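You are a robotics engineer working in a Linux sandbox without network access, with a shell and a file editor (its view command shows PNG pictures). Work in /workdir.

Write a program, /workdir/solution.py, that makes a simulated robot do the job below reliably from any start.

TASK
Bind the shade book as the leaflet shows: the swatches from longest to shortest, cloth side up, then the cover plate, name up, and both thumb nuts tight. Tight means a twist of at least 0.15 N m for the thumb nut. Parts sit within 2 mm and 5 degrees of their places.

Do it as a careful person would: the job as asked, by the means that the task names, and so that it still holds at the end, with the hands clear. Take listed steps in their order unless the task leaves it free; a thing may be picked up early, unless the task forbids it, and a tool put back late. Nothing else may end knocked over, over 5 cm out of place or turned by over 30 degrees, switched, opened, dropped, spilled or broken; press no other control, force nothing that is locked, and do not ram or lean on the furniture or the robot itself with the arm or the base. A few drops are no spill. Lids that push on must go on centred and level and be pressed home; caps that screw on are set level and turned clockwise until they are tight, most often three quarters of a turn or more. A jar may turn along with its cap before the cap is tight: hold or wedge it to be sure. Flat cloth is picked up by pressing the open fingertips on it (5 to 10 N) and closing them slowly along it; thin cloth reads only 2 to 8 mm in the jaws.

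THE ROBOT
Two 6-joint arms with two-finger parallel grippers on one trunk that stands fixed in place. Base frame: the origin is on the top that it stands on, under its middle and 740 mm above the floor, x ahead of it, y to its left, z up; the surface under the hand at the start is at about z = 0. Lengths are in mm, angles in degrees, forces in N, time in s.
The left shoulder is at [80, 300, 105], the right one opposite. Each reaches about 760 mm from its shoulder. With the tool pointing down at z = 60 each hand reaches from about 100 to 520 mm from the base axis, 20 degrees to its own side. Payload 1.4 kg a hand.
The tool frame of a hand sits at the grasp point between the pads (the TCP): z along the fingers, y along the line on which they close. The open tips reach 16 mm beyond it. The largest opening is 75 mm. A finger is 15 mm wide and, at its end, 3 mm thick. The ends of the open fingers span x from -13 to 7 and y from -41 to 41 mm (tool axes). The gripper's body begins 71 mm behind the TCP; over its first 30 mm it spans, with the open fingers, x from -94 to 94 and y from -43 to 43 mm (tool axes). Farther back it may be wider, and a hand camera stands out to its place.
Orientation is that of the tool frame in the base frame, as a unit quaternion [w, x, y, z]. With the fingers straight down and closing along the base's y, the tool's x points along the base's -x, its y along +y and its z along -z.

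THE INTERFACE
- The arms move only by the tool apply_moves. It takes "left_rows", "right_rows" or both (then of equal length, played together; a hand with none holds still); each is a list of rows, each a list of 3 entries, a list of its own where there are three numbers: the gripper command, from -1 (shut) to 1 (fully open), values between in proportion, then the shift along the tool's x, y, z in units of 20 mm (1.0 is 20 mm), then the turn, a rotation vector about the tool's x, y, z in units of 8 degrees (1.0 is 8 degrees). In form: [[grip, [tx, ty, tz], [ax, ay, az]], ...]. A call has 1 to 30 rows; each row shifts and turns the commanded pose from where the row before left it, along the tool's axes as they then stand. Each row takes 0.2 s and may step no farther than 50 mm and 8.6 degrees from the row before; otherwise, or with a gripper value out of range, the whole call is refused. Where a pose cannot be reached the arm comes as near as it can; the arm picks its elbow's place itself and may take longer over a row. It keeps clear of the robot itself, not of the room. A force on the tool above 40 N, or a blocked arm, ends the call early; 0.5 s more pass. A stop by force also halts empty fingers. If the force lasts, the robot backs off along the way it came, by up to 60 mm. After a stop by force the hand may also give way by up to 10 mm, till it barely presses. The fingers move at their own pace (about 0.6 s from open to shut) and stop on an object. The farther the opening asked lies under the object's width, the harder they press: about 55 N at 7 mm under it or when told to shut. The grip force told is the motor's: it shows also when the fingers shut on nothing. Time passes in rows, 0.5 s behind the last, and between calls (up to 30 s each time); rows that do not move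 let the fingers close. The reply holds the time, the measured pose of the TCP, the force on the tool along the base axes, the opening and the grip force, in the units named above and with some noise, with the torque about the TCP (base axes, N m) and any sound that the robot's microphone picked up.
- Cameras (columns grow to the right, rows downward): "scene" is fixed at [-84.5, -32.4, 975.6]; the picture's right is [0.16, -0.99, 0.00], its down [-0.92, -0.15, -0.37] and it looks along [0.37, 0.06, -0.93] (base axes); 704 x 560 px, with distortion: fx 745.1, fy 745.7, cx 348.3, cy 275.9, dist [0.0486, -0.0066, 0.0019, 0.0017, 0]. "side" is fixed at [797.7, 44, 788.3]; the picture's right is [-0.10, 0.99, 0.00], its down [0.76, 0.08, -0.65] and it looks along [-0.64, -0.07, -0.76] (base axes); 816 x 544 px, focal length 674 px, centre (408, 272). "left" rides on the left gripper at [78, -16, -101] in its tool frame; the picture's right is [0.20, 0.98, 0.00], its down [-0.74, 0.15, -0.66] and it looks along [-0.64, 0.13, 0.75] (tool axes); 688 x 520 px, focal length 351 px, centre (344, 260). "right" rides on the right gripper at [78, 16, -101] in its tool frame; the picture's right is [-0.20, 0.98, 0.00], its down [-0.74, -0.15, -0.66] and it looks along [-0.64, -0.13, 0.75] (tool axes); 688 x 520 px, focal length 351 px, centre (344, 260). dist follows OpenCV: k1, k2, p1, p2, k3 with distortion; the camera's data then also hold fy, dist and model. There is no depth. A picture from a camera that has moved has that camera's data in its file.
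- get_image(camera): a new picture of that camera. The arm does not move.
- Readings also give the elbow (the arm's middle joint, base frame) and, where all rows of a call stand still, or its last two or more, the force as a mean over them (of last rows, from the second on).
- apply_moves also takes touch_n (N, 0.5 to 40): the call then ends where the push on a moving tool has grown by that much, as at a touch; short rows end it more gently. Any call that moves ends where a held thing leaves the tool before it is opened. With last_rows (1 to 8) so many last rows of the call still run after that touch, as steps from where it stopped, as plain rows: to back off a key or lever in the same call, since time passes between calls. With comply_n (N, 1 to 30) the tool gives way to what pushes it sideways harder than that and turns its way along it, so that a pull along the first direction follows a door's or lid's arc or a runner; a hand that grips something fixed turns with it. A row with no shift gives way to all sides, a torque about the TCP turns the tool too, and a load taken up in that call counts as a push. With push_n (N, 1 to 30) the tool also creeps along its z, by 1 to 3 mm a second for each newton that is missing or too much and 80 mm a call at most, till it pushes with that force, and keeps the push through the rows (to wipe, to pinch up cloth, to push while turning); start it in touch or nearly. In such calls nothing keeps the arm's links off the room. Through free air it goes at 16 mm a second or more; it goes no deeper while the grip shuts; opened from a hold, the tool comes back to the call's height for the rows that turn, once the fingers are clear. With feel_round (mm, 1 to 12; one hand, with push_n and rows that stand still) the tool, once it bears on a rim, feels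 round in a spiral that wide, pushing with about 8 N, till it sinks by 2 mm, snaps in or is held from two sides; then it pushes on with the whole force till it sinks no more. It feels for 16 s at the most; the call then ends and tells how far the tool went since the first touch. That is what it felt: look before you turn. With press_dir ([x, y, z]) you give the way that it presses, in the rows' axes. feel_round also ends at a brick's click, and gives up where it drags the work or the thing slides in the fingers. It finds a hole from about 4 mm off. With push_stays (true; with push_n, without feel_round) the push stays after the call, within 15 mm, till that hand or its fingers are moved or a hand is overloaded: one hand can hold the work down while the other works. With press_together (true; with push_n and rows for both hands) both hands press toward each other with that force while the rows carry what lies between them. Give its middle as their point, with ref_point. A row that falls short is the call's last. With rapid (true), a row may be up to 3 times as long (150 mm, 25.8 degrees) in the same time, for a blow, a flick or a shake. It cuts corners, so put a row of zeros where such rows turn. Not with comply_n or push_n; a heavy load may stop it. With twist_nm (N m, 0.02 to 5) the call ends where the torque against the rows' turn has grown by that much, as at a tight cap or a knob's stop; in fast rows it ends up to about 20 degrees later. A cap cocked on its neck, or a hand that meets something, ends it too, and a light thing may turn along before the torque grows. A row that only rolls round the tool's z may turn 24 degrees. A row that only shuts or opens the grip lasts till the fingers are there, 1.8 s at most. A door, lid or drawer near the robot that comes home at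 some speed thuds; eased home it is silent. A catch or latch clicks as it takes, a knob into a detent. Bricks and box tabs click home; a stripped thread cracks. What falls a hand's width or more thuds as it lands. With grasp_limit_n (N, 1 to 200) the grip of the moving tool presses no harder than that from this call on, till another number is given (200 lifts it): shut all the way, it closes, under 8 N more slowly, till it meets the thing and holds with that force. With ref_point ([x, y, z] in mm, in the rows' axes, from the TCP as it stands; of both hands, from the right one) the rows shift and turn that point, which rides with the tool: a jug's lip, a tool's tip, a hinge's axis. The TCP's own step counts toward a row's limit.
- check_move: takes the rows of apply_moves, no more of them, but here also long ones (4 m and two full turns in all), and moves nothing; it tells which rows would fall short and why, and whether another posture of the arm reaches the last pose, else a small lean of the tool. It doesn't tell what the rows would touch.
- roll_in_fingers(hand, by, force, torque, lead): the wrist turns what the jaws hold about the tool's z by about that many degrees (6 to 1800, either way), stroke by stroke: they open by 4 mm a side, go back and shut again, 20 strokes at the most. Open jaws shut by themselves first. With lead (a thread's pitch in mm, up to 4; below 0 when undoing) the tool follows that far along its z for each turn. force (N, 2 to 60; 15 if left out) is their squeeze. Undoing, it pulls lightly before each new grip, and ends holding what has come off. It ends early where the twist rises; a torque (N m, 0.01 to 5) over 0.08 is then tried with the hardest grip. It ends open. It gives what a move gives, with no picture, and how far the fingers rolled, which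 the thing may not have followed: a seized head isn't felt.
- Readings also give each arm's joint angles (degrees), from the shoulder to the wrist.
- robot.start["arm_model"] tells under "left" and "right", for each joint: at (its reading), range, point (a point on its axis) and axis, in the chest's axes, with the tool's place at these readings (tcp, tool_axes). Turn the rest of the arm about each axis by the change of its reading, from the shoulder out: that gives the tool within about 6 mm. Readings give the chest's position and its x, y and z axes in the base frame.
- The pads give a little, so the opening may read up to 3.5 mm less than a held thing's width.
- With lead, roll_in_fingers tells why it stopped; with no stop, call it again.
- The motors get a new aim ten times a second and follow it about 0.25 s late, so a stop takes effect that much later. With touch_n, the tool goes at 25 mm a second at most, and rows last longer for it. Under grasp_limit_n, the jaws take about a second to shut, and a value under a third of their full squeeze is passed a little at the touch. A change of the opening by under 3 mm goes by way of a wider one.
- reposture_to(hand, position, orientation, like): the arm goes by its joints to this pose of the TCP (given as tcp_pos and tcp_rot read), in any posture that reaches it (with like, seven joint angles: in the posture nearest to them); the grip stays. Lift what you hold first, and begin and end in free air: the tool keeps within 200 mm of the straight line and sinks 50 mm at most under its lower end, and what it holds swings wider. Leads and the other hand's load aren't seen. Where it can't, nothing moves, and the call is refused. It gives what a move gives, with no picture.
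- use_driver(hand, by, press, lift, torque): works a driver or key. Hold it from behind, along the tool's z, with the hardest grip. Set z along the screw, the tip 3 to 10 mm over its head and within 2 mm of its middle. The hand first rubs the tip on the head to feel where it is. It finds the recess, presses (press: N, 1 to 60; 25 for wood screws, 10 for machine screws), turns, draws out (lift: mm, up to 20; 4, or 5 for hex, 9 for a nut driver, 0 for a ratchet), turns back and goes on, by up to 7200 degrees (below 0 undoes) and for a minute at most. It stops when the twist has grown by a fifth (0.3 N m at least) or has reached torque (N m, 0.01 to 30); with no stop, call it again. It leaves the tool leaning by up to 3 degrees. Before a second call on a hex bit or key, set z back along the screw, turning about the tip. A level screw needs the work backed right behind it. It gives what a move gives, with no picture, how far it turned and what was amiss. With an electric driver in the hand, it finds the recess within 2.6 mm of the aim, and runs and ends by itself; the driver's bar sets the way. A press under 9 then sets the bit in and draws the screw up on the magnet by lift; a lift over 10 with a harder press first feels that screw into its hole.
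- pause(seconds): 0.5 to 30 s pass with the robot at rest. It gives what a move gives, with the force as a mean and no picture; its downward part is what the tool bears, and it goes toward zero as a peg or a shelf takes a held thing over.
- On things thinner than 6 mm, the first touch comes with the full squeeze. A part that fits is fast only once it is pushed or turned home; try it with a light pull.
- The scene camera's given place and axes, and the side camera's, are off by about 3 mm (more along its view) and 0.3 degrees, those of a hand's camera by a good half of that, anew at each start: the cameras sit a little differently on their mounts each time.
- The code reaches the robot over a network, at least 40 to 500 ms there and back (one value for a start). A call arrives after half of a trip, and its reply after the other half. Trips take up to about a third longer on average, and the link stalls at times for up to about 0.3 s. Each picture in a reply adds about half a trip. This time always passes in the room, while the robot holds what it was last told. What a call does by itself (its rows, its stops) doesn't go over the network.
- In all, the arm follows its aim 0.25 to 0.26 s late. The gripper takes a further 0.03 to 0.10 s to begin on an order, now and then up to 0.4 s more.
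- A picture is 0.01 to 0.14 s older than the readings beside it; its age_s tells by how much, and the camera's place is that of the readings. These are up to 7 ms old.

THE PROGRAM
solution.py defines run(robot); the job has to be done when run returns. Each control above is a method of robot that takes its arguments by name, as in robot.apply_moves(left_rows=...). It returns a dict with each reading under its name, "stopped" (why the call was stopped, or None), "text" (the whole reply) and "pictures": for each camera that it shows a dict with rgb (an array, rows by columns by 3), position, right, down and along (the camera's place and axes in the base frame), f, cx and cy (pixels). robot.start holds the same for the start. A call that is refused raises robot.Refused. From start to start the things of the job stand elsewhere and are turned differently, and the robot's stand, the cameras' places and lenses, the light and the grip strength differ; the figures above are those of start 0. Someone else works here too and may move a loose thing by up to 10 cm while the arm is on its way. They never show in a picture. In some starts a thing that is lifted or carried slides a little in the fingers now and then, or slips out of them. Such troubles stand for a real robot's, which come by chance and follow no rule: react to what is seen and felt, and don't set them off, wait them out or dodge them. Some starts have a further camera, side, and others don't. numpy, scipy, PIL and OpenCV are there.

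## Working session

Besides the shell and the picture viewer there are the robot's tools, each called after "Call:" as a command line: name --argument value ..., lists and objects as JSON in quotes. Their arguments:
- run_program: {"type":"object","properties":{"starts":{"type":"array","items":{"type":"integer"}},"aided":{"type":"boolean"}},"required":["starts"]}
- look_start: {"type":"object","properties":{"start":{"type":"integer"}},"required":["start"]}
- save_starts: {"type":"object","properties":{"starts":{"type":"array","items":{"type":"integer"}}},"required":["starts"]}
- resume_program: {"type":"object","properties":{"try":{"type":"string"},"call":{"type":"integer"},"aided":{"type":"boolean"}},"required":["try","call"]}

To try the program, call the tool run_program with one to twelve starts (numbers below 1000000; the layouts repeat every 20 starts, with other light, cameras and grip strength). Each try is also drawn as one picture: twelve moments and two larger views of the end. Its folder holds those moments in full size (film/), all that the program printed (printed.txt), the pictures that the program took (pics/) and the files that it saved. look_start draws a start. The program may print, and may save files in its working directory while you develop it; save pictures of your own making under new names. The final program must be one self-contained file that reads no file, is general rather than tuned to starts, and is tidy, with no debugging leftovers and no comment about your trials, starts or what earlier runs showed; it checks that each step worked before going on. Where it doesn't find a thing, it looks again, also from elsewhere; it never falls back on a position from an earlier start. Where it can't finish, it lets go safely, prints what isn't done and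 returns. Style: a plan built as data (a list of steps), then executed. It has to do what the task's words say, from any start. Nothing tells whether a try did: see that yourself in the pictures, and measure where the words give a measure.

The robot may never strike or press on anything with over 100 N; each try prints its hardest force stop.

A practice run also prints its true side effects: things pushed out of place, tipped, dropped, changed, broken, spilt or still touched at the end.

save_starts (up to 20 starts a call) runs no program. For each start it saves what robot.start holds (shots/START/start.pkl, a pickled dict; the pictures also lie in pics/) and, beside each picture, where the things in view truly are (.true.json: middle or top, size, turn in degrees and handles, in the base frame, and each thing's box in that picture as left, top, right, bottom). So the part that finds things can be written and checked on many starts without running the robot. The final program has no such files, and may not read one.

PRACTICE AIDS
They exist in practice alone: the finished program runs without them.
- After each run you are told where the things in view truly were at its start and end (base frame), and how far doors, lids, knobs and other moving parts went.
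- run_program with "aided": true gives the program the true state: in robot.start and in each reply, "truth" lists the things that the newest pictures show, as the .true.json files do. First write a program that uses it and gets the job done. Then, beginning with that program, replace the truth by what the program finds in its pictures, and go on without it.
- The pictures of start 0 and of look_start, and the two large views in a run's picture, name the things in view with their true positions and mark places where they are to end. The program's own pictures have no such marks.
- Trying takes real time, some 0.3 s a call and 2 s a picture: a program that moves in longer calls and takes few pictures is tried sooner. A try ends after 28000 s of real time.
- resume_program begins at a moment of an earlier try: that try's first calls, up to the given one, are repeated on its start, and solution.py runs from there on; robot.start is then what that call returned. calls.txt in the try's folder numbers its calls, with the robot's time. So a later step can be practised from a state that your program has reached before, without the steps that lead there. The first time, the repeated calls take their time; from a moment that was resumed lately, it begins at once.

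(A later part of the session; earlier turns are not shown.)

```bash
                tool[:3, 3] = spot * [1, 1, 0] + UP * (BOARD_TOP + Nut.rest(tilt_of(tool @ arm.hold))) - (tool @ arm.hold)[:3, 3]
                joints = [arm.solve(raised(tool, dz)) for dz in (0, TRAVEL_HEIGHT - tool[2, 3])]
                if (all(q is not None and q[2] > np.radians(45) and arm.self_room(q) > 20 for q in joints)
                        and scene.hand_room(raised(tool, 3), NUT_OPENING + 2, nut) > 0):
                    arm.travel(raised(tool, 22), TRAVEL_HEIGHT)
                    scene.look(arm)
                    tool[2, 3] += BOARD_TOP + Nut.rest(tilt_of(tool @ arm.hold)) - (tool @ arm.hold)[2, 3]
                    arm.descend(raised(tool, -1))
                    note('set down', arm.held()[:3, 3], tilt_of(arm.held()))
                    nut.T = level(*arm.held()[:2, 3], BOARD_TOP + NUT_BOTTOM)
                    arm.let_go(32)
                    return self.see(arm, nut)
        raise Trouble('there is no free spot for the nut')

    def fetch(self, sweeps):
        """Gives the arm that ends holding a nut upright, in a way that suits the post."""
        self.find()
        nut = self.loose()[0]
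        for _ in range(5):
            arm, direct = self.pick(nut, sweeps)
            if direct:
                return arm
            self.put_back(arm)
        raise Trouble('the nut does not come to stand upright')

    def start(self, arm, post):
        """Sets the held nut on the post and gives it its first turn."""
        nut, tip = arm.load, self.tip(post)
        heading = bearing_of(tip[:2] - arm.chain.foot)
        arm.hold = pose(hand_axes(0, lean_for(arm.hold)).T, arm.hold[:3, 3])
        self.scene.thread(arm, level(*tip + UP * (NUT_BOTTOM - 1), heading), 0, 1.5)
        arm.swivel(tip + UP * 1, arm.hold[:3, 3], lean_for(arm.hold), heading_of(arm.tool()), heading - 45)
        note('started', arm.held()[:3, 3] - tip)
        self.scene.mounted[post] = nut
        arm.let_go(28)

    def height(self, arm, post):
        """Looks how far the nut on the post stands over the cover."""
        scene, nut, view = self.scene, self.scene.mounted[post], self.scene.look(arm)
        scene.refit_book(view)
        seat, trials = carry(scene.stack[-1].T, [POSTS[post], 0, NUT_BOTTOM]), []
        for dz in (0, 4.5, 10):
            nut.T = level(*seat + UP * dz)
            share = Fit(view, scene.known, [nut], {nut: spread((0.6, 0.6, 3, 1, 1, 1))}, (8, 5, 3, 2)).share()
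            trials.append((share, nut.T))
        share, nut.T = max(trials, key=lambda t: t[0])
        note('on post', share, nut.T[:3, 3] - seat, tilt_of(nut.T))
        if share < 0.5:
            scene.forget(nut)
            raise Trouble(f'the nut is not on the {post} post')
        return nut.T[2, 3] - seat[2]

    def tighten(self, post, sweeps):
        """Turns the nut down, stroke by stroke, until the wrist feels it tight."""
        scene, nut = self.scene, self.scene.mounted[post]
        (arm, lean), (start, end) = max(sweeps.items(), key=lambda s: s[1][0] - s[1][1] - s[0][1]
                                        - 0.05 * np.linalg.norm(self.tip(post)[:2] - s[0][0].chain.foot) + 10 * (not s[0][0].parked))
        scene.clear_for(arm)
        arm.opening = NUT_OPENING
        arm.travel(raised(pinching(self.tip(post), start, lean), 30), TRAVEL_HEIGHT)
        self.height(arm, post)
        point, bias, twist = self.tip(post) + UP * 2, np.zeros(3), nut.twist
        arm.descend(pinching(point, start, lean))
        for _ in range(32):
            arm.set_opening(0)
            if not arm.spans(nut):
                raise Trouble('the fingers missed the nut on the post')
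            turn = np.clip((TIGHT + 0.06 - twist) / TWIST_PER_DEGREE, 20, start - end)
            try:
                arm.swivel(point + bias * [0.5, 0.5, 1], NUT_PINCH, lean, start, start - turn, twist_nm=TIGHT + 0.1)
                nut.torques.append(arm.torque[2])
                twist = arm.torque[2] - np.median(nut.torques)
            except Stopped:
                if not arm.spans(nut):
                    raise
                twist = TIGHT
            nut.turned, nut.twist = nut.turned + start - heading_of(arm.tool()), twist
            note('stroke', nut.turned, twist, arm.torque, arm.gap, carry(arm.tool(), NUT_PINCH) - point, bias, np.degrees(arm.command - arm.joints))
            if twist >= TIGHT:
                arm.let_go(30)
                if self.height(arm, post) > 2:
                    raise Trouble(f'the {post} nut is stuck above the cover')
                return
            arm.set_opening(NUT_OPENING)
            arm.swivel(point + bias, NUT_PINCH, lean, heading_of(arm.tool()), start)
            bias -= 0.5 * np.clip(carry(arm.tool(), NUT_PINCH) - point, -4, 4)
        raise Trouble(f'the {post} nut does not get tight')

    def fasten(self, post):
        sweeps = self.sweeps(post)
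        if post not in self.scene.mounted:
            self.start(self.fetch(sweeps), post)
        self.tighten(post, sweeps)
EOF
sed -i 's/self.landmark, self.turned, self.torques = False, 0.0, \[\]/self.landmark, self.turned, self.twist, self.torques = False, 0.0, 0.0, []/' p2_vision.py
sed -i 's/^import cv2$/import functools\n\nimport cv2/' p1_geometry.py
cat > p7_plan.py <<'EOF'


# ---------------------------------------------------------------- the plan

PLAN = [('survey',), *(('bind', name) for name in LENGTH), *(('fasten', post) for post in POSTS)]
ATTEMPTS = 8


class Job:
    def __init__(self, robot):
        self.scene = Scene(robot)
        self.plates, self.nuts = PlateWork(self.scene), NutWork(self.scene)
        self.actions = {'survey': self.scene.survey, 'bind': self.plates.bind, 'fasten': self.nuts.fasten}
        self.mishaps = (Trouble, robot.Refused, np.linalg.LinAlgError)

    def attempt(self, action, *what):
        """Tells whether the step got done; after each mishap it starts afresh."""
        for _ in range(ATTEMPTS):
            try:
                self.actions[action](*what)
                return True
            except self.mishaps as mishap:
                print(action, *what, '-', mishap)
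                note('TROUBLE', action, what, mishap)
                self.stand_clear()
        return False

    def stand_clear(self):
        """Puts down what the hands hold and takes them out of the way."""
        for arm in self.scene.arms:
            for step in (self.put_back, self.put_back, self.let_go, Arm.park):
                try:
                    if not arm.parked:
                        step(arm)
                except self.mishaps as mishap:
                    print('clearing the', arm.side, 'hand -', mishap)
                    note('TROUBLE clearing', mishap)

    def put_back(self, arm):
        if arm.load and arm.spans(arm.load):
            (self.nuts if isinstance(arm.load, Nut) else self.plates).put_back(arm)

    def let_go(self, arm):
        load, arm.load = arm.load, None
        if load:
            self.scene.forget(load)
            if arm.spans(load):
                here = arm.tool() @ arm.hold
                arm.glide(raised(arm.tool(), floor_under(here[:3, 3], self.scene.known) + 12 - here[2, 3]), 6)
        if arm.opening < arm.gap - 5:
            arm.let_go(20)


def run(robot):
    job = Job(robot)
    for i, step in enumerate(PLAN):
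        if not job.attempt(*step):
            print('Not done:', '; '.join(' '.join(step) for step in PLAN[i:]))
            break
        checkpoint(job, step)
    else:
        print('The book is bound and both nuts are tight.')
    job.stand_clear()
EOF
python3 - <<'EOF'
s=open('dbg.py').read()
a=s.index('def _bodies(job)'); b=s.index('_run=run;')
s=s[:a]+'''def _bodies(sc): return [sc.board,sc.back,sc.posts,sc.leaflet,*sc.plates.values()]
def checkpoint(job,label=''):
    sc=job.scene
    nuts=list({id(b):b for b in [*sc.known,*[a.load for a in sc.arms]] if isinstance(b,Nut)}.values())
    B=_bodies(sc)+nuts; ix=lambda b:None if b is None else [id(x) for x in B].index(id(b))
    st=dict(_START[0]); st['pictures']={c:dict(p,rgb=np.zeros((2,2,3))) for c,p in st['pictures'].items()}
    _pk.dump(dict(start=st,T=[{k:v for k,v in vars(b).items() if k in('T','landmark','turned','twist','torques')} for b in B],known=[ix(b) for b in sc.known],stack=[ix(b) for b in sc.stack],mounted={k:ix(b) for k,b in sc.mounted.items()},fix=sc.scene_fix,n=_N[0],
        arms=[({k:v for k,v in vars(a).items() if k not in('robot','chain','drift','load')},{k:v for k,v in vars(a.drift).items() if k!='chain'},ix(a.load)) for a in sc.arms]),open(f'state_{_N[0]}.pkl','wb'))
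    note('CHECKPOINT',_N[0],label)
def restore(robot,path):
    S=_pk.load(open(path,'rb')); robot.start=_START[0]=S['start']; job=Job(robot); sc=job.scene; B=_bodies(sc); B+=[Nut() for _ in S['T'][len(B):]]; _N[0]=S['n']
    for b,T in zip(B,S['T']): vars(b).update(T)
    sc.known,sc.stack=([B[i] for i in S[k]] for k in('known','stack')); sc.mounted={k:B[i] for k,i in S['mounted'].items()}; sc.scene_fix=S['fix']
    for a,(v,d,l) in zip(sc.arms,S['arms']): vars(a).update(v); vars(a.drift).update(d); a.load=None if l is None else B[l]
    return job
_sc=Job.stand_clear
def _sc2(self): _sc(self); checkpoint(self,'clear')
Job.stand_clear=_sc2
_ov=Scene.overview
def _ov2(self,*a):
    v=_ov(self,*a); _LOG[-1].update(T=v.T.copy(),bodies=[(b.name,b.T.copy()) for b in self.known]); return v
Scene.overview=_ov2
'''+s[b:]
s=s.replace('_look=Job.look','_look=Scene.look').replace('Job.look=_look2','Scene.look=_look2')
open('dbg.py','w').write(s)
EOF
cd ../dev; ./build.sh; wc -l ../solution.py; cat > v3.py <<'EOF'
from off import *
def checkpoint(*a): pass
class R:
    Refused=KeyError
    def get_image(s,camera): return s.start
    def check_move(s,**k): return {'text':'ok'}
Arm.park=lambda s,b=0:None
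for s in eval(sys.argv[1]):
    r=R(); r.start=pickle.load(open(f'../shots/{s}/start.pkl','rb')); j=Job(r); t=time.time(); j.scene.survey()
    for p in j.scene.plates.values():
        if p in j.scene.known: j.plates.grasp(p)
        p.T=j.plates.seat(p); j.scene.stack.append(p)
    print(time.time()-t)
    for post in POSTS: sw=j.nuts.sweeps(post)
    print(time.time()-t)
EOF
python3 v3.py "[2,1,0]"
```

```text
1687 ../solution.py
survey 0.65 [339.38  75.84  11.  ] 0.2
review red 0.5 [ 0.3  -0.14  0.    0.    0.    0.  ]
grasp 11.2 right (-8.0, 29) 0.0 (75.0, True, 3.5, 0.0)
grasp -2.0 left (-8.0, 14) 0.0 (75.0, True, 3.5, 0.0)
grasp -3.8 left (-8.0, 14) 0.0 (75.0, True, 3.5, 0.0)
grasp 9.8 left (np.float64(-32.0), 17) 0.0 (75.0, True, 3.5, 0.0)
grasp 2.01 left (-8.0, 14) 0.0 (75.0, True, 3.5, 0.0)
grasp -3.79 left (-8.0, 14) 0.0 (75.0, True, 3.5, 0.0)
grasp 9.4 right (-8.0, 29) 0.0 (75.0, True, 3.5, 0.0)
7.917552709579468
sweeps far [('left', 15, 120), ('left', 20, 120), ('left', 25, 120), ('left', 30, 120)]
sweeps near [('right', 25, 120), ('right', 30, 120), ('left', 15, 120), ('left', 20, 120), ('left', 25, 120), ('left', 30, 120)]
9.228004932403564
survey 0.74 [293.21 -18.08  11.  ] -0.08
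grasp -3.8 right (-8.0, 14) 0.0 (75.0, True, 3.5, 0.0)
grasp -5.6 left (-8.0, 14) 0.0 (75.0, True, 3.5, 0.0)
grasp -2.0 left (-8.0, 14) 0.0 (75.0, True, 3.5, 0.0)
grasp -3.8 left (-8.0, 14) 0.0 (75.0, True, 3.5, 0.0)
grasp -2.0 right (-8.0, 14) 0.0 (75.0, True, 3.5, 0.0)
grasp -2.0 right (-8.0, 14) 0.0 (75.0, True, 3.5, 0.0)
grasp -3.8 left (-8.0, 14) 0.0 (75.0, True, 3.5, 0.0)
grasp -5.6 right (-8.0, 14) 0.0 (75.0, True, 3.5, 0.0)
2.257852792739868
sweeps far [('right', 15, 120), ('right', 20, 120), ('right', 25, 120), ('right', 30, 120), ('left', 15, 120), ('left', 20, 120), ('left', 25, 120), ('left', 30, 120)]
sweeps near [('right', 15, 120), ('right', 20, 120), ('right', 25, 120), ('right', 30, 120), ('left', 15, 120), ('left', 20, 120), ('left', 25, 120), ('left', 30, 120)]
3.407550573348999
survey 0.76 [286.65  19.3   11.  ] -0.03
grasp -3.8 right (-8.0, 14) 0.0 (75.0, True, 3.5, 0.0)
grasp -5.6 left (-8.0, 14) 0.0 (75.0, True, 3.5, 0.0)
grasp -2.0 left (-8.0, 14) 0.0 (75.0, True, 3.5, 0.0)
grasp -3.8 left (-8.0, 14) 0.0 (75.0, True, 3.5, 0.0)
grasp -2.0 right (-8.0, 14) 0.0 (75.0, True, 3.5, 0.0)
grasp -2.0 right (-8.0, 14) 0.0 (75.0, True, 3.5, 0.0)
grasp -3.8 left (-8.0, 14) 0.0 (75.0, True, 3.5, 0.0)
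grasp -5.6 right (-8.0, 14) 0.0 (75.0, True, 3.5, 0.0)
2.047321081161499
sweeps far [('right', 15, 120), ('right', 20, 120), ('right', 25, 120), ('right', 30, 120), ('left', 15, 120), ('left', 20, 120), ('left', 25, 120), ('left', 30, 120)]
sweeps near [('right', 15, 120), ('right', 20, 120), ('right', 25, 120), ('right', 30, 120), ('left', 15, 120), ('left', 20, 120), ('left', 25, 120), ('left', 30, 120)]
3.423783540725708
```

```bash
cd /workdir; ls; wc -l src/*.py; cat dev/build.sh; ls runs 2>/dev/null | tail -20
```

```text
dev
pics
runs
shots
solution.py
src
start0
summ.py
   65 src/dbg.py
  162 src/p1_geometry.py
  465 src/p2_vision.py
  287 src/p3_arm.py
  229 src/p4_job.py
  173 src/p5_plates.py
  243 src/p6_nuts.py
   63 src/p7_plan.py
 1687 total
#!/bin/bash
cd /workdir/src; cat p[0-9]_*.py $1 dbg.py > ../solution.py; python3 -c "import ast;ast.parse(open('../solution.py').read())"
002_start7
003_start1
004_start0
004_start4
005_start4
006_start4
007_start4
008_start0
008_start19
008_start4
009_start4
010_start21
010_start22
010_start24
011_start21
011_start22
011_start23
011_start24
012_start21
```

```bash
cd /workdir; cat src/p1_geometry.py src/p2_vision.py
```

```text
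"""Binds the shade book: seven swatches and the cover go on the two posts, then both nuts are screwed tight.

The parts are known by their shapes and colours. The scene camera finds them; the hand cameras, fitted to the
parts' edges, tell where the hands truly are. Lengths are in mm, angles in degrees unless they are joint vectors.
"""
import functools

import cv2
import numpy as np
from scipy.linalg import block_diag
from scipy.spatial.transform import Rotation

# The plates in binding order, with their lengths. A plate's frame lies on its top face, midway between
# the holes, with x toward the head end; the back's frame lies likewise between the posts. A nut's frame
# lies in the middle of its head, with z away from the collar. The board's frame lies in the middle of its top.
LENGTH = {'blue': 238, 'red': 216, 'green': 194, 'black': 172, 'yellow': 150, 'pink': 128, 'teal': 106, 'cover': 84}
THICKNESS = {name: 4.0 if name == 'cover' else 3.0 for name in LENGTH}
HEAD, HALF_WIDTH, HOLE_X, HOLE_RADIUS = 42.0, 28.0, 26.0, 2.85
BOARD_TOP, RISER_HEIGHT, BACK_THICKNESS, POST_HEIGHT = 11.0, 9.0, 12.0, 34.0
NUT_RADIUS, NUT_TOP, NUT_BOTTOM, COLLAR_RADIUS, BORE_RADIUS = 12.35, 5.0, 9.0, 6.9, 2.75
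# The board's fittings: a cradle for the back, and a pair of risers for each plate.
CRADLE = 74.0
RISERS = {'blue': (-3, -190), 'red': (8, 280), 'green': (19, 100), 'black': (65, 190), 'yellow': (76, -100),
          'pink': (-84, -100), 'teal': (-93, 190), 'cover': (84, -280)}
UP = np.array([0.0, 0.0, 1.0])


class Trouble(Exception):
    """A step did not work out; it may be tried again."""


class Stopped(Trouble):
    """The robot ended a move early."""


def rot(v):
    return cv2.Rodrigues(np.asarray(v, float))[0]


def rotvec(R):
    return Rotation.from_matrix(R).as_rotvec()


def unit(v):
    return np.asarray(v, float) / (np.linalg.norm(v) + 1e-12)


def angle(a, b):
    return float(np.degrees(np.arccos(np.clip(unit(a) @ unit(b), -1, 1))))


def pose(R=np.eye(3), t=(0, 0, 0)):
    T = np.eye(4)
    T[:3, :3], T[:3, 3] = R, t
    return T


def inv(T):
    return pose(T[:3, :3].T, -T[:3, :3].T @ T[:3, 3])


def carry(T, X):
    return np.asarray(X, float) @ T[:3, :3].T + T[:3, 3]


def level(x, y, z, yaw=0.0):
    return pose(rot(UP * np.radians(yaw)), (x, y, z))


def raised(T, dz):
    return pose(t=UP * dz) @ T


def moved(T, step, pivot):
    """T shifted by step[:3] and turned by the rotation vector step[3:] about the pivot."""
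    R = rot(step[3:])
    return pose(R, pivot + step[:3] - R @ pivot) @ T


def motion(A, B, pivot):
    """The step that moves A to B."""
    M = B @ inv(A)
    return np.r_[carry(M, pivot) - pivot, rotvec(M[:3, :3])]


def spread(sigmas, axes=np.eye(3)):
    """The covariance of a small motion, from how far it may go along the axes and turn about them."""
    both = np.kron(np.eye(2), axes)
    return both @ np.diag(np.r_[sigmas[:3], np.radians(sigmas[3:])] ** 2) @ both.T


def to_segment(X, a, b):
    return np.linalg.norm(X - a - np.clip((X - a) @ (b - a) / ((b - a) @ (b - a)), 0, 1)[..., None] * (b - a), axis=-1)


def yaw_of(T):
    return float(np.degrees(np.arctan2(T[1, 0], T[0, 0])))


def tilt_of(T):
    return angle(T[:3, 2], UP)


def bearing_of(v):
    return float(np.degrees(np.arctan2(v[1], v[0])))


def heading_of(tool):
    return float(np.degrees(np.arctan2(-tool[0, 1], tool[1, 1])))


def hand_axes(heading, lean):
    """Fingers down with the camera behind them; lean swings the fingertips forward about the closing line."""
    return rot(UP * np.radians(heading)) @ rot([0, -np.radians(lean), 0]) @ np.diag([-1.0, 1.0, -1.0])


class Chain:
    """An arm's kinematics, from the model that the robot gives."""
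    JOINTS = [0, 1, 3, 4, 5, 6]

    def __init__(self, model, chest):
        self.at = np.radians(model['at'])[self.JOINTS]
        self.limits = np.radians(model['range'])[self.JOINTS] + np.radians([3, -3])
        self.limits[2, 0] = np.radians(30)
        self.points = np.array(model['point'])[self.JOINTS] + chest
        self.axes = np.array([unit(a) for a in np.array(model['axis'])[self.JOINTS]])
        self.tool = pose(Rotation.from_matrix(np.array(model['tool_axes']).T).as_matrix(), np.add(model['tcp'], chest))
        self.foot = self.points[0, :2]

    def forward(self, q):
        """The tool's pose, its Jacobian and the joints' places."""
        R, t, axes, points = np.eye(3), np.zeros(3), np.empty((6, 3)), np.empty((6, 3))
        for i in range(6):
            axes[i], points[i] = R @ self.axes[i], R @ self.points[i] + t
            R = R @ rot(self.axes[i] * (q[i] - self.at[i]))
            t = points[i] - R @ self.points[i]
        T = pose(R, t) @ self.tool
        return T, np.vstack([np.cross(axes, T[:3, 3] - points).T, axes.T]), points

    def solve(self, T, near=None, leaning=False):
        """The joint angles for a tool pose, or None where it is out of reach; if need be and allowed, the tool leans."""
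        if near is None:
            wrist = carry(T, [-45, 0, -165])[:2] - self.foot
            bearing = np.arctan2(wrist[1], wrist[0])
            roll = (np.radians(heading_of(T)) - bearing + np.pi) % (2 * np.pi) - np.pi
            near = np.array([bearing * self.axes[0, 2], 0.2, 1.7, 1.0, np.pi / 2, roll * np.sign(self.axes[5, 2])])
        q, weight = np.clip(near, *self.limits.T), np.array([1, 1, 1, 200, 200, 200.0])
        for _ in range(25):
            now, J, _ = self.forward(q)
            error = np.r_[T[:3, 3] - now[:3, 3], rotvec(T[:3, :3] @ now[:3, :3].T)] * weight
            if np.linalg.norm(error) < 0.03:
                return q
            J = J * weight[:, None]
            step = np.linalg.solve(J.T @ J + 16 * np.eye(6), J.T @ error)
            q = np.clip(q + step * min(1, 0.5 / np.abs(step).max()), *self.limits.T)
        if leaning:
            about = unit(np.cross([*(T[:2, 3] - self.foot), 0], UP))
            for lean in np.radians(np.arange(1.5, 16, 1.5)):
                q = self.solve(pose(rot(about * lean) @ T[:3, :3], T[:3, 3]), near)
                if q is not None:
                    return q
        return None


# ---------------------------------------------------------------- seeing

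# Each surface's log(R/G), log(B/G) and log brightness, and how far these spread.
COLOURS = {
    'blue': ((-0.10, 0.31, 4.28), (0.10, 0.11, 0.35)), 'red': ((0.66, 0.10, 4.45), (0.14, 0.10, 0.35)),
    'green': ((-0.19, -0.31, 5.05), (0.09, 0.11, 0.35)), 'black': ((0.01, 0.0, 4.25), (0.07, 0.07, 0.35)),
    'yellow': ((0.24, -0.78, 4.85), (0.09, 0.17, 0.35)), 'pink': ((0.39, 0.11, 5.05), (0.11, 0.08, 0.35)),
    'teal': ((-0.63, 0.02, 4.60), (0.16, 0.09, 0.35)), 'white': ((0.04, -0.05, 5.42), (0.06, 0.07, 0.22)),
    'back': ((0.44, -0.27, 4.50), (0.13, 0.12, 0.40)), 'wood': ((0.16, -0.34, 5.00), (0.07, 0.12, 0.45)),
    'table': ((0.10, -0.11, 4.80), (0.06, 0.07, 0.40)), 'brass': ((0.30, -1.00, 4.55), (0.16, 0.22, 0.70)),
    'riser': ((0.31, -0.45, 4.90), (0.09, 0.13, 0.35)), 'bore': ((0.50, -0.80, 3.50), (0.25, 0.45, 0.45)),
    'finger': ((0.04, -0.02, 4.10), (0.09, 0.08, 0.40))}
CLASS = {None: -1, **{name: i for i, name in enumerate(COLOURS)}}
MEAN, SPREAD = (np.array([c[i] for c in COLOURS.values()], np.float32) for i in (0, 1))


def feature(rgb):
    f = np.log(rgb.astype(np.float32) + 12)
    return np.stack([f[..., 0] - f[..., 1], f[..., 2] - f[..., 1], f.mean(-1)], -1)


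def likeness(features, k):
    return 1 / (1 + ((((features - MEAN[k]) / SPREAD[k]) ** 2).sum(-1) / 6) ** 2)


class View:
    """A picture with its camera; `free` marks the pixels that the robot itself does not cover."""

    def __init__(self, picture):
        self.rgb = np.asarray(picture['rgb']).astype(np.float32)
        axes = np.array([picture['right'], picture['down'], picture['along']], float).T
        self.T = pose(Rotation.from_matrix(axes).as_matrix(), picture['position'])
        self.f = np.array([picture['f'], picture.get('fy', picture['f'])], float)
        self.c = np.array([picture['cx'], picture['cy']], float) - 0.5
        self.dist = np.array(picture.get('dist', np.zeros(5)), float)
        self.free = np.ones(self.rgb.shape[:2], np.uint8)
        self.pivot = self.eye

    @property
    def eye(self):
        return self.T[:3, 3].copy()

    def pixels(self, Y):
        z = np.maximum(Y[..., 2], 1.0)
        x, y = Y[..., 0] / z, Y[..., 1] / z
        if self.dist.any():
            k1, k2, p1, p2, k3 = self.dist
            r = np.minimum(x * x + y * y, 2)
            g = 1 + r * (k1 + r * (k2 + r * k3))
            x, y = x * g + 2 * p1 * x * y + p2 * (r + 2 * x * x), y * g + p1 * (r + 2 * y * y) + 2 * p2 * x * y
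        return np.clip(np.stack([x, y], -1) * self.f + self.c, -2e4, 2e4)

    def project(self, X):
        return self.pixels(carry(inv(self.T), X))

    def ray(self, u):
        K = np.array([[self.f[0], 0, self.c[0]], [0, self.f[1], self.c[1]], [0, 0, 1]])
        return self.T[:3, :3] @ unit([*cv2.undistortPoints(np.array([[u]], float), K, self.dist)[0, 0], 1])

    def shows(self, X):
        Y = carry(inv(self.T), X)
        u, (h, w) = self.pixels(Y), self.free.shape
        within = (Y[..., 2] > 25) & (u > 3).all(-1) & (u < [w - 4, h - 4]).all(-1)
        return within & (self.free[np.clip(u[..., 1], 0, h - 1).astype(int), np.clip(u[..., 0], 0, w - 1).astype(int)] > 0)

    def sample(self, u):
        u = u.astype(np.float32)
        return cv2.remap(self.rgb, u[..., 0], u[..., 1], cv2.INTER_LINEAR, borderMode=cv2.BORDER_REPLICATE)

    def cover(self, X):
        cv2.fillConvexPoly(self.free, cv2.convexHull(np.round(self.project(X)).astype(np.int32)), 0)

    def cover_gripper(self, tool, gap):
        finger = np.array([(8, -1.2, 16.5), (8, 4.2, 16.5), (-7, -1.2, 17), (-7, 4.2, 17), (-62, -1.2, -52),
                           (8, 8, -8), (8, 36, -52), (8, -1.2, -62), (8, 36, -62), (-62, 30, -62)])
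        for side in (-1, 1):
            self.cover(carry(tool, (finger + [0, gap / 2, 0]) * [1, side, 1]))
        self.free[int(self.project(carry(tool, [6, 0, -56]))[1]):] = 0


# An edge point is a row: place, direction, way to the inside, inside colour, outside colour, and whether
# it counts only as an outline (where the face below it is turned away from the camera).
def line(a, b, inward, inside, outside=None, step=4.0, outline=False):
    a, b = np.array(a, float), np.array(b, float)
    length = np.linalg.norm(b - a)
    n = max(2, int((length - 2) / step))
    return [[*(a + unit(b - a) * (1 + (i + 0.5) * (length - 2) / n)), *unit(b - a), *inward,
             CLASS[inside], CLASS[outside], outline] for i in range(n)]


def hole(x, z, radius, around, within=None):
    return [[x + radius * c, radius * s, z, -s, c, 0, c, s, 0, CLASS[around], CLASS[within], 0]
            for c, s in ((np.cos(a), np.sin(a)) for a in np.arange(12) * np.pi / 6)]


def rectangle(x0, x1, y0, y1, z, colour, step, outline=False):
    corners = [(x0, y0, z), (x1, y0, z), (x1, y1, z), (x0, y1, z)]
    return [row for a, b in zip(corners, corners[1:] + corners[:1])
            for row in line(a, b, np.cross(UP, unit(np.subtract(b, a))), colour, None, step, outline)]


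def patch(x0, x1, y0, y1, z, colour, step=8.0):
    xs, ys = (np.linspace(a, b, 2 * max(1, round((b - a) / step)) + 1)[1::2] for a, b in ((x0, x1), (y0, y1)))
    return [[x, y, z, CLASS[colour]] for x in xs for y in ys]


class Body:
    """A rigid thing: its edge points, coloured surface points, enclosing boxes and pose."""

    def __init__(self, name, edges, patches=(), boxes=()):
        self.name, self.T, self.landmark = name, np.eye(4), True
        self.edges = np.array(edges, float).reshape(-1, 12)
        self.patches = np.array(patches, float).reshape(-1, 4)
        self.boxes = np.array(boxes, float).reshape(-1, 6)

    @property
    def pivot(self):
        return self.T[:3, 3].copy()

    def edges_from(self, eye):
        E = self.edges
        return E[(E[:, 11] == 0) | (((eye - E[:, :3]) * E[:, 6:9]).sum(1) > 0)]


class Plate(Body):
    width = 2 * HALF_WIDTH

    def __init__(self, name):
        self.thickness, self.tail, self.middle = THICKNESS[name], HEAD - LENGTH[name], HEAD - LENGTH[name] / 2
        w = HALF_WIDTH
        bands = [(self.tail, HEAD, 'white')] if name == 'cover' else [
            (self.tail, -34, name), (-34, -20, 'white'), (-20, 20, name), (20, HEAD, 'white')]
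        edges, patches = [], []
        for i, (a, b, colour) in enumerate(bands):
            patches += patch(a, b, -w, w, 0, colour)
            for side in (-1, 1):
                edges += line((a, side * w, 0), (b, side * w, 0), (0, -side, 0), colour, outline=colour == 'white')
            edges += line((a, -w, 0), (a, w, 0), (1, 0, 0), colour, bands[i - 1][2] if i else None, outline=name == 'cover')
        edges += line((HEAD, -w, 0), (HEAD, w, 0), (-1, 0, 0), 'white', outline=True)
        for x in (-HOLE_X, HOLE_X):
            edges += hole(x, 0, HOLE_RADIUS, 'white')
        super().__init__(name, edges, patches, [[self.tail, -w, -self.thickness, HEAD, w, 0]])

    def underside(self):
        return carry(self.T, [(x, y, -self.thickness) for x in np.linspace(self.tail, HEAD, 33) for y in np.linspace(-27, 27, 7)])

    def tipped(self, T, roll, pitch):
        """The pose T turned about the plate's middle."""
        return T @ moved(np.eye(4), np.radians([0, 0, 0, roll, pitch, 0]), np.array([self.middle, 0, 0]))


class Back(Body):
    def __init__(self):
        super().__init__('back', [], patch(-209, 51, -35, 35, 0, 'back'), [[-209, -35, -BACK_THICKNESS, 51, 35, 0]])


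class Posts(Body):
    """The bright threaded ends of both posts, in the back's frame."""

    def __init__(self):
        super().__init__('posts', [], [], [[x - 2.5, -2.5, 0, x + 2.5, 2.5, POST_HEIGHT] for x in (-HOLE_X, HOLE_X)])

    def edges_from(self, eye):
        rows = []
        for x in (-HOLE_X, HOLE_X):
            centre = np.array([x, 0, POST_HEIGHT - 2.5])
            sight = unit(centre - eye)
            across = unit(np.cross(sight, UP))
            for side in (-1, 1):
                for dz in np.arange(-7.5, -2, 0.75):
                    rows.append([*(centre + dz * UP + side * 2.43 * across), *UP, *(-side * across), CLASS['brass'], -1, 0])
            for a in np.linspace(-0.7, 0.7, 9):
                out = np.cross(across, sight) * np.cos(a) + across * np.sin(a)
                rows.append([*(centre + 2.9 * out), *np.cross(out, sight), *-out, CLASS['brass'], -1, 0])
        return np.array(rows)


class Board(Body):
    def __init__(self):
        edges = rectangle(-159.8, 159.8, -329.8, 329.8, 0, 'wood', 6)
        boxes = [[-160, -330, -BOARD_TOP, 160, 330, 0], [-120, -44, 0, 110, 44, 7], [-144, -20, 0, 134, 20, 7]]
        for name, (x, y) in RISERS.items():
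            for middle in (x - LENGTH[name] / 2 + 18.6, x + LENGTH[name] / 2 - 13.3):
                edges += rectangle(middle - 5, middle + 5, y - 16, y + 16, RISER_HEIGHT, 'riser', 2.6)
                boxes.append([middle - 5, y - 16, 0, middle + 5, y + 16, RISER_HEIGHT])
< truncated 31 characters >-330, 330), (-160, 160, -380, -335), (-160, 160, 335, 380)]
        super().__init__('board', edges, patch(-160, 160, -330, 330, 0, 'wood', 12)
                         + [p for area in around for p in patch(*area, -BOARD_TOP, 'table', 12)], boxes)

    def cradle(self):
        return self.T @ pose(t=(CRADLE, 0, BACK_THICKNESS))

    def risers(self, plate):
        x, y = RISERS[plate.name]
        return self.T @ pose(t=(x + LENGTH[plate.name] / 2 - HEAD, y, RISER_HEIGHT + plate.thickness))


class Nut(Body):
    PARTS = ((NUT_RADIUS, -NUT_TOP, NUT_TOP), (COLLAR_RADIUS, -NUT_BOTTOM, -NUT_TOP))
    width = 2 * NUT_RADIUS

    def __init__(self):
        super().__init__('nut', [], [], [[-11.5, -11.5, -NUT_TOP, 11.5, 11.5, NUT_TOP]])
        self.landmark, self.turned, self.twist, self.torques = False, 0.0, 0.0, []

    @staticmethod
    def rest(tilt):
        """How high the middle of the head lies over the floor at this tilt."""
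        c, s = np.cos(np.radians(tilt)), abs(np.sin(np.radians(tilt)))
        return max(r * s - z * c for r, *ends in Nut.PARTS for z in ends)

    def edges_from(self, eye):
        """The outline as seen from the eye, and the bore."""
        rows = []
        for (r, z0, z1), (other, low, high) in zip(self.PARTS, self.PARTS[::-1]):
            a = np.linspace(0, 2 * np.pi, int(3 * r), endpoint=False)
            out = np.stack([np.cos(a), np.sin(a), 0 * a], 1)
            points = [np.c_[r * out + z * UP, np.cross(UP, out)][(out @ eye > r) != (sign * (eye[2] - z) > 0)]
                      for z, sign in ((z0, -1), (z1, 1))]
            if np.hypot(*eye[:2]) > 3 * r:
                for a in np.arctan2(eye[1], eye[0]) + np.array([-1, 1]) * np.arccos(r / np.hypot(*eye[:2])):
                    points.append([[r * np.cos(a), r * np.sin(a), z, 0, 0, 1] for z in np.arange(z0 + 1, z1, 2)])
            E = np.vstack(points)
            sight = E[:, None, :3] + np.linspace(-25, 25, 41)[:, None] * unit(eye)
            E = E[~((np.hypot(sight[..., 0], sight[..., 1]) < other + 0.5)
                    & (np.abs(sight[..., 2] - (low + high) / 2) < (high - low) / 2 + 0.3)).any(1)]
            rows.append(np.c_[E, (UP * (z0 + z1) / 2 - E[:, :3]) / r, np.tile([CLASS['brass'], -1, 0], (len(E), 1))])
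        if abs(unit(eye)[2]) > 0.4:
            rows.append(hole(0, NUT_TOP if eye[2] > 0 else -NUT_BOTTOM, BORE_RADIUS, 'brass', 'bore'))
        return np.vstack(rows)


class Fingertips(Body):
    """The outlines of both fingertips, in the tool's frame."""

    def __init__(self, gap):
        edges = []
        for s in (-1, 1):
            y = s * gap / 2
            for a, b, inward in (((5.5, y + s * 2.7, 14.7), (5.9, y + s * 6.4, -7.3), (0, -s, 0)),
                                 ((5.5, y, 14.7), (-6.3, y, 14.8), (0, s, 0)),
                                 ((-6.3, y, 14.8), (-26.3, y, -10.2), (0, s, 0)),
                                 ((5.5, y, 14.7), (5.5, y + s * 2.7, 14.7), (-0.7, 0, -0.7))):
                edges += line(a, b, inward, 'finger', step=2)
        super().__init__('fingertips', edges)


def hidden(X, eye, bodies, own=None, margin=0.0):
    """Which of the points lie behind another body."""
    out, grow = np.zeros(len(X), bool), np.array([margin, margin, 0])
    for body in bodies:
        if body is not own and len(body.boxes):
            start = carry(inv(body.T), X)[:, None]
            ray = carry(inv(body.T), eye) - start
            ray[np.abs(ray) < 1e-6] = 1e-6
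            a, b = (body.boxes[:, :3] - grow - start) / ray, (body.boxes[:, 3:] + grow - start) / ray
            out |= (np.maximum(np.minimum(a, b).max(2), 4e-3) < np.minimum(np.maximum(a, b).min(2), 1)).any(1)
    return out


def room(X, bodies):
    """Each point's distance from the nearest of the bodies; below zero inside one."""
    out = np.full(len(X), np.inf)
    for body in bodies:
        if len(body.boxes):
            Y = carry(inv(body.T), X)[:, None]
            over = np.maximum(body.boxes[:, :3] - Y, Y - body.boxes[:, 3:])
            out = np.minimum(out, (np.linalg.norm(np.maximum(over, 0), axis=2) + np.minimum(over.max(2), 0)).min(1))
    return out


def floor_under(point, bodies):
    """The height of the highest surface at a point of the table."""
    z = np.arange(60.0, 0, -0.5)
    inside = room(np.c_[np.tile(point[:2], (len(z), 1)), z], bodies) < 0.01
    return z[inside.argmax()] if inside.any() else 0.0


def visible_edges(view, body, bodies):
    E = body.edges_from(carry(inv(body.T), view.eye))
    E = E[view.shows(carry(body.T, E[:, :3]))]
    return E[~hidden(carry(body.T, E[:, :3]), view.eye, bodies, body, 1.5)]


def find_edges(view, body, E, reach):
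    """Searches across each edge point for the edge in the picture; gives its place, its normal and a weight."""
    u, ahead, inner = (view.project(carry(body.T, E[:, :3] + d)) for d in (0, E[:, 3:6], E[:, 6:9]))
    along = (ahead - u) / (np.linalg.norm(ahead - u, axis=1)[:, None] + 1e-9)
    normal = along[:, ::-1] * [-1, 1]
    normal *= -np.sign(((inner - u) * normal).sum(1))[:, None]
    s = np.arange(-reach - 3, reach + 3.01, 0.5)
    probe = u[:, None] + s[None, :, None] * normal[:, None]
    profile = sum(view.sample(probe + k * along[:, None]) for k in (-1, 0, 1)) / 3
    features, inside, outside = feature(profile), E[:, 9:10].astype(int), E[:, 10:11].astype(int)
    slope, s = np.linalg.norm(profile[:, 7:-5] - profile[:, 5:-7], axis=2), s[6:-6]
    beyond = features[:, 11:-1]
    match = likeness(features[:, 1:-11], inside) * np.where(
        outside < 0, 1 - 0.7 * likeness(beyond, inside), likeness(beyond, outside))
    match[:, 1:-1] *= (slope[:, 1:-1] >= slope[:, :-2]) & (slope[:, 1:-1] > slope[:, 2:])
    match[:, [0, -1]] = 0
    k = np.clip((np.sqrt(slope) * match * (1 - 0.4 * (s / reach) ** 2)).argmax(1), 1, len(s) - 2)
    i = np.arange(len(E))
    a, b, c = slope[i, k - 1], slope[i, k], slope[i, k + 1]
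    offset = s[k] + 0.25 * np.clip((a - c) / np.minimum(a - 2 * b + c, -1e-3), -1, 1)
    return u + offset[:, None] * normal, normal, np.clip((b - 5) / 20, 0, 1) * np.clip(match[i, k] * 2.5 - 0.25, 0, 1)


class Fit:
    """Moves what is loose until the edges of the used bodies lie on the picture's.

    `loose` maps the view, a body or a tuple of bodies that move as one to the covariance of its motion;
    `bodies` are those that may be in the way; each round searches as many pixels as `reaches` says.
    `step` is a motion to begin with, and afterwards the one found.
    """

    def __init__(self, view, bodies, used, loose, reaches, step=0.0):
        groups = [key if isinstance(key, tuple) else (key,) for key in loose]
        starts, pivots = [[thing.T.copy() for thing in group] for group in groups], [group[0].pivot for group in groups]
        prior = block_diag(*(np.linalg.inv(covariance) for covariance in loose.values()))
        self.step, self.information, found = np.zeros(len(prior)), prior, []

        def misfit(X, U, N):
            return ((view.project(X) - U) * N).sum(1)

        def advance(step):
            self.step = self.step + step
            for i, group in enumerate(groups):
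                for thing, start in zip(group, starts[i]):
                    thing.T = moved(start, self.step[6 * i:6 * i + 6], pivots[i])

        advance(step)
        for reach in reaches:
            found = [(b, E, *find_edges(view, b, E, reach)) for b in used for E in [visible_edges(view, b, bodies)] if len(E)]
            if not found:
                break
            rows, residuals = [], []
            for body, E, U, N, W in found:
                X = carry(body.T, E[:, :3])
                r = misfit(X, U, N)
                g = np.stack([(misfit(X + 0.05 * e, U, N) - r) / 0.05 for e in np.eye(3)], 1)
                rows.append(np.hstack([np.c_[g, np.cross(X - pivot, g)] * (-1 if view in group else body in group)
                                       for group, pivot in zip(groups, pivots)]))
                residuals.append(r)
            J, r, W = np.vstack(rows), np.concatenate(residuals), np.concatenate([f[4] for f in found])
            step = np.zeros(len(prior))
            for scale in np.geomspace(reach / 2, max(0.5, reach / 8), 8):
                w = W / (1 + ((r + J @ step) / scale) ** 2) ** 2 / max(1, 1.5 * scale) ** 2
                self.information = J.T @ (J * w[:, None]) + prior
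                step = -np.linalg.solve(self.information, J.T @ (w * r) + prior @ self.step)
            advance(step)
        self.sought = {body: len(E) for body, E, *_ in found}
        self.matched = {body: float((np.exp(-(misfit(carry(body.T, E[:, :3]), U, N) / 1.1) ** 4) * np.minimum(3 * W, 1)).sum())
                        for body, E, U, N, W in found}

    def total(self):
        return sum(self.matched.values())

    def share(self, body=None):
        """The part of the edge points in sight that lie on an edge of the picture."""
        if body is None:
            return self.total() / max(sum(self.sought.values()), 12)
        return self.matched.get(body, 0) / max(self.sought.get(body, 0), 12)


def aim_by_colour(view, bodies, span=7.0):
    """Turns the camera to where the bodies' colours agree best with the picture."""
    k = 4
    features = feature(cv2.resize(view.rgb, None, fx=1 / k, fy=1 / k, interpolation=cv2.INTER_AREA))
    h, w = features.shape[:2]
    free = cv2.resize(view.free, (w, h), interpolation=cv2.INTER_NEAREST)
    maps = np.stack([np.pad((cv2.GaussianBlur(likeness(features, c), (0, 0), 0.8) - 0.35) * free, 1) for c in range(len(MEAN))])
    points = np.vstack([np.c_[X, b.patches[:, 3]][~hidden(X, view.eye, bodies, b)]
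                        for b in bodies for X in [carry(b.T, b.patches[:, :3])]])
    Y = carry(inv(view.T), points[:, :3])
    near = (Y[:, 2] > 30) & (np.abs(view.pixels(Y) - view.c) < view.c + 60).all(1)
    Y, colour = Y[near], points[near, 3].astype(int)
    weight = np.clip((200 / Y[:, 2]) ** 2, 0.1, 2) * np.where(colour == CLASS['wood'], 0.7, 1)
    grid = np.radians(np.linspace(-span, span, 19)) * view.f[0] / k
    du, dv = (a.ravel() for a in np.meshgrid(grid, grid))
    best, change = -np.inf, None
    for rise in (0, -8, 8):
        for roll in np.radians(np.linspace(-span, span, 7) * 0.8):
            shift, R = rise * view.T[2, :3], rot(UP * roll)
            u = view.pixels((Y - shift) @ R) / k + 1
            score = maps[colour, np.clip(u[:, 1] + dv[:, None], 0, h + 1).astype(int),
                         np.clip(u[:, 0] + du[:, None], 0, w + 1).astype(int)] @ weight
            i = score.argmax()
            if score[i] > best:
                best, change = score[i], pose(R @ rot(np.array([dv[i], -du[i], 0]) * k / view.f[0]), shift)
    view.T = view.T @ change


def ground_plan(view, area, z, cell, bodies=()):
    """The picture laid on the level plane z: the points, their colours, and which of them are in sight."""
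    x, y = np.meshgrid(np.arange(area[0], area[1], cell), np.arange(area[2], area[3], cell), indexing='ij')
    X = np.stack([x, y, np.full(x.shape, float(z))], -1)
    seen = view.shows(X) & ~hidden(X.reshape(-1, 3), view.eye, bodies, margin=2.0).reshape(x.shape)
    return X, feature(view.sample(view.project(X))), seen


def candidates(view, body, area, z, yaws, bodies=(), count=3, cell=3.0):
    """The level poses, best first, at which a flat body's pattern of colours shows in the picture."""
    X, features, seen = ground_plan(view, area, z, cell, bodies)
    colours = body.patches[:, 3].astype(int)
    main = np.bincount(colours).argmax()
    x0, y0, _, x1, y1, _ = body.boxes[0]
    rim = np.array(rectangle(x0 - 7, x1 + 7, y0 - 7, y1 + 7, 0, None, 8))[:, :2]
    middle = np.array([(x0 + x1) / 2, 0])
    maps = {c: cv2.GaussianBlur((likeness(features, c) - 0.4) * seen, (0, 0), 0.7) for c in set(colours)}
    half, found = int((x1 - x0) / 2 / cell) + 9, []
    for yaw in yaws:
        R = rot(UP * np.radians(yaw))[:2, :2]
        score = 0
        for c, plane in maps.items():
            kernel = np.zeros((2 * half + 1, 2 * half + 1), np.float32)
            for points, weight in ((body.patches[colours == c, :2], 1.0 if c == main else 2.0), (rim, -1.0 * (c == main))):
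                cells = np.round((points - middle) @ R.T / cell).astype(int) + half
                np.add.at(kernel, (cells[:, 0], cells[:, 1]), weight)
            score = score + cv2.filter2D(plane, -1, kernel, borderType=cv2.BORDER_CONSTANT)
        for _ in range(2):
            i, j = np.unravel_index(score.argmax(), score.shape)
            found.append((score[i, j], X[i, j, :2], yaw))
            score[max(0, i - 12):i + 13, max(0, j - 12):j + 13] = -np.inf
    kept = []
    for score, centre, yaw in sorted(found, key=lambda f: -f[0]):
        if score > 0 and all(np.linalg.norm(centre - c) > 30 or abs((yaw - y + 180) % 360 - 180) > 30 for c, y in kept):
            kept.append((centre, yaw))
    return [level(*centre, z, yaw) @ pose(t=(-middle[0], 0, 0)) for centre, yaw in kept[:count]]


def brass_blobs(view):
    """For each patch of brass colour: the ray through its middle, and its area in square pixels."""
    f = feature(cv2.GaussianBlur(view.rgb, (0, 0), 0.7))
    mask = ((f[..., 1] < -0.72) & (f[..., 0] > 0) & (f[..., 0] < 0.65) & (view.free > 0)).astype(np.uint8)
    _, _, stats, middles = cv2.connectedComponentsWithStats(cv2.morphologyEx(mask, cv2.MORPH_OPEN, np.ones((3, 3), np.uint8)))
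    return [(view.ray(u), area) for u, area in zip(middles[1:], stats[1:, 4]) if area > 25]


def on_ray(eye, ray, z):
    return eye + ray * (z - eye[2]) / min(ray[2], -0.05)


def fit_nut(view, nut, ray, bodies):
    """Finds how the nut on this ray lies, among all the ways that it can; gives the share of its edges that fit."""
    floors = {floor_under(on_ray(view.eye, ray, z), bodies) for z in range(6, 66, 3)}
    postures = [(0, 0), (180, 0)] + [(tilt, turn) for tilt in (25, 50, 72, 90, 125) for turn in range(0, 360, 30)]
    trials = []
    for tilt, turn in postures:
        for floor in floors:
            middle = on_ray(view.eye, ray, floor + Nut.rest(tilt))
            if min(abs(floor_under(middle + d, bodies) - floor) for d in ([3, 3, 0], [-3, -3, 0])) < 1:
                nut.T = pose(rot(UP * np.radians(turn)) @ rot([0, np.radians(tilt), 0]), middle)
                turning = 0.5 if tilt in (0, 180) else 12
                for reaches in ((7, 4, 2), (2, 2)):
                    nut.T[2, 3] = floor + Nut.rest(tilt_of(nut.T))
                    share = Fit(view, bodies, [nut], {nut: spread((4, 4, 0.7, turning, turning, 12))}, reaches).share()
                    if share < 0.4:
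                        break
                trials.append((share + 0.05 * (tilt == 0), nut.T))
        if tilt == 0 and trials and max(t[0] for t in trials) > 0.93:
            break
    share, nut.T = max(trials, key=lambda t: t[0], default=(0.0, nut.T))
    return share
```

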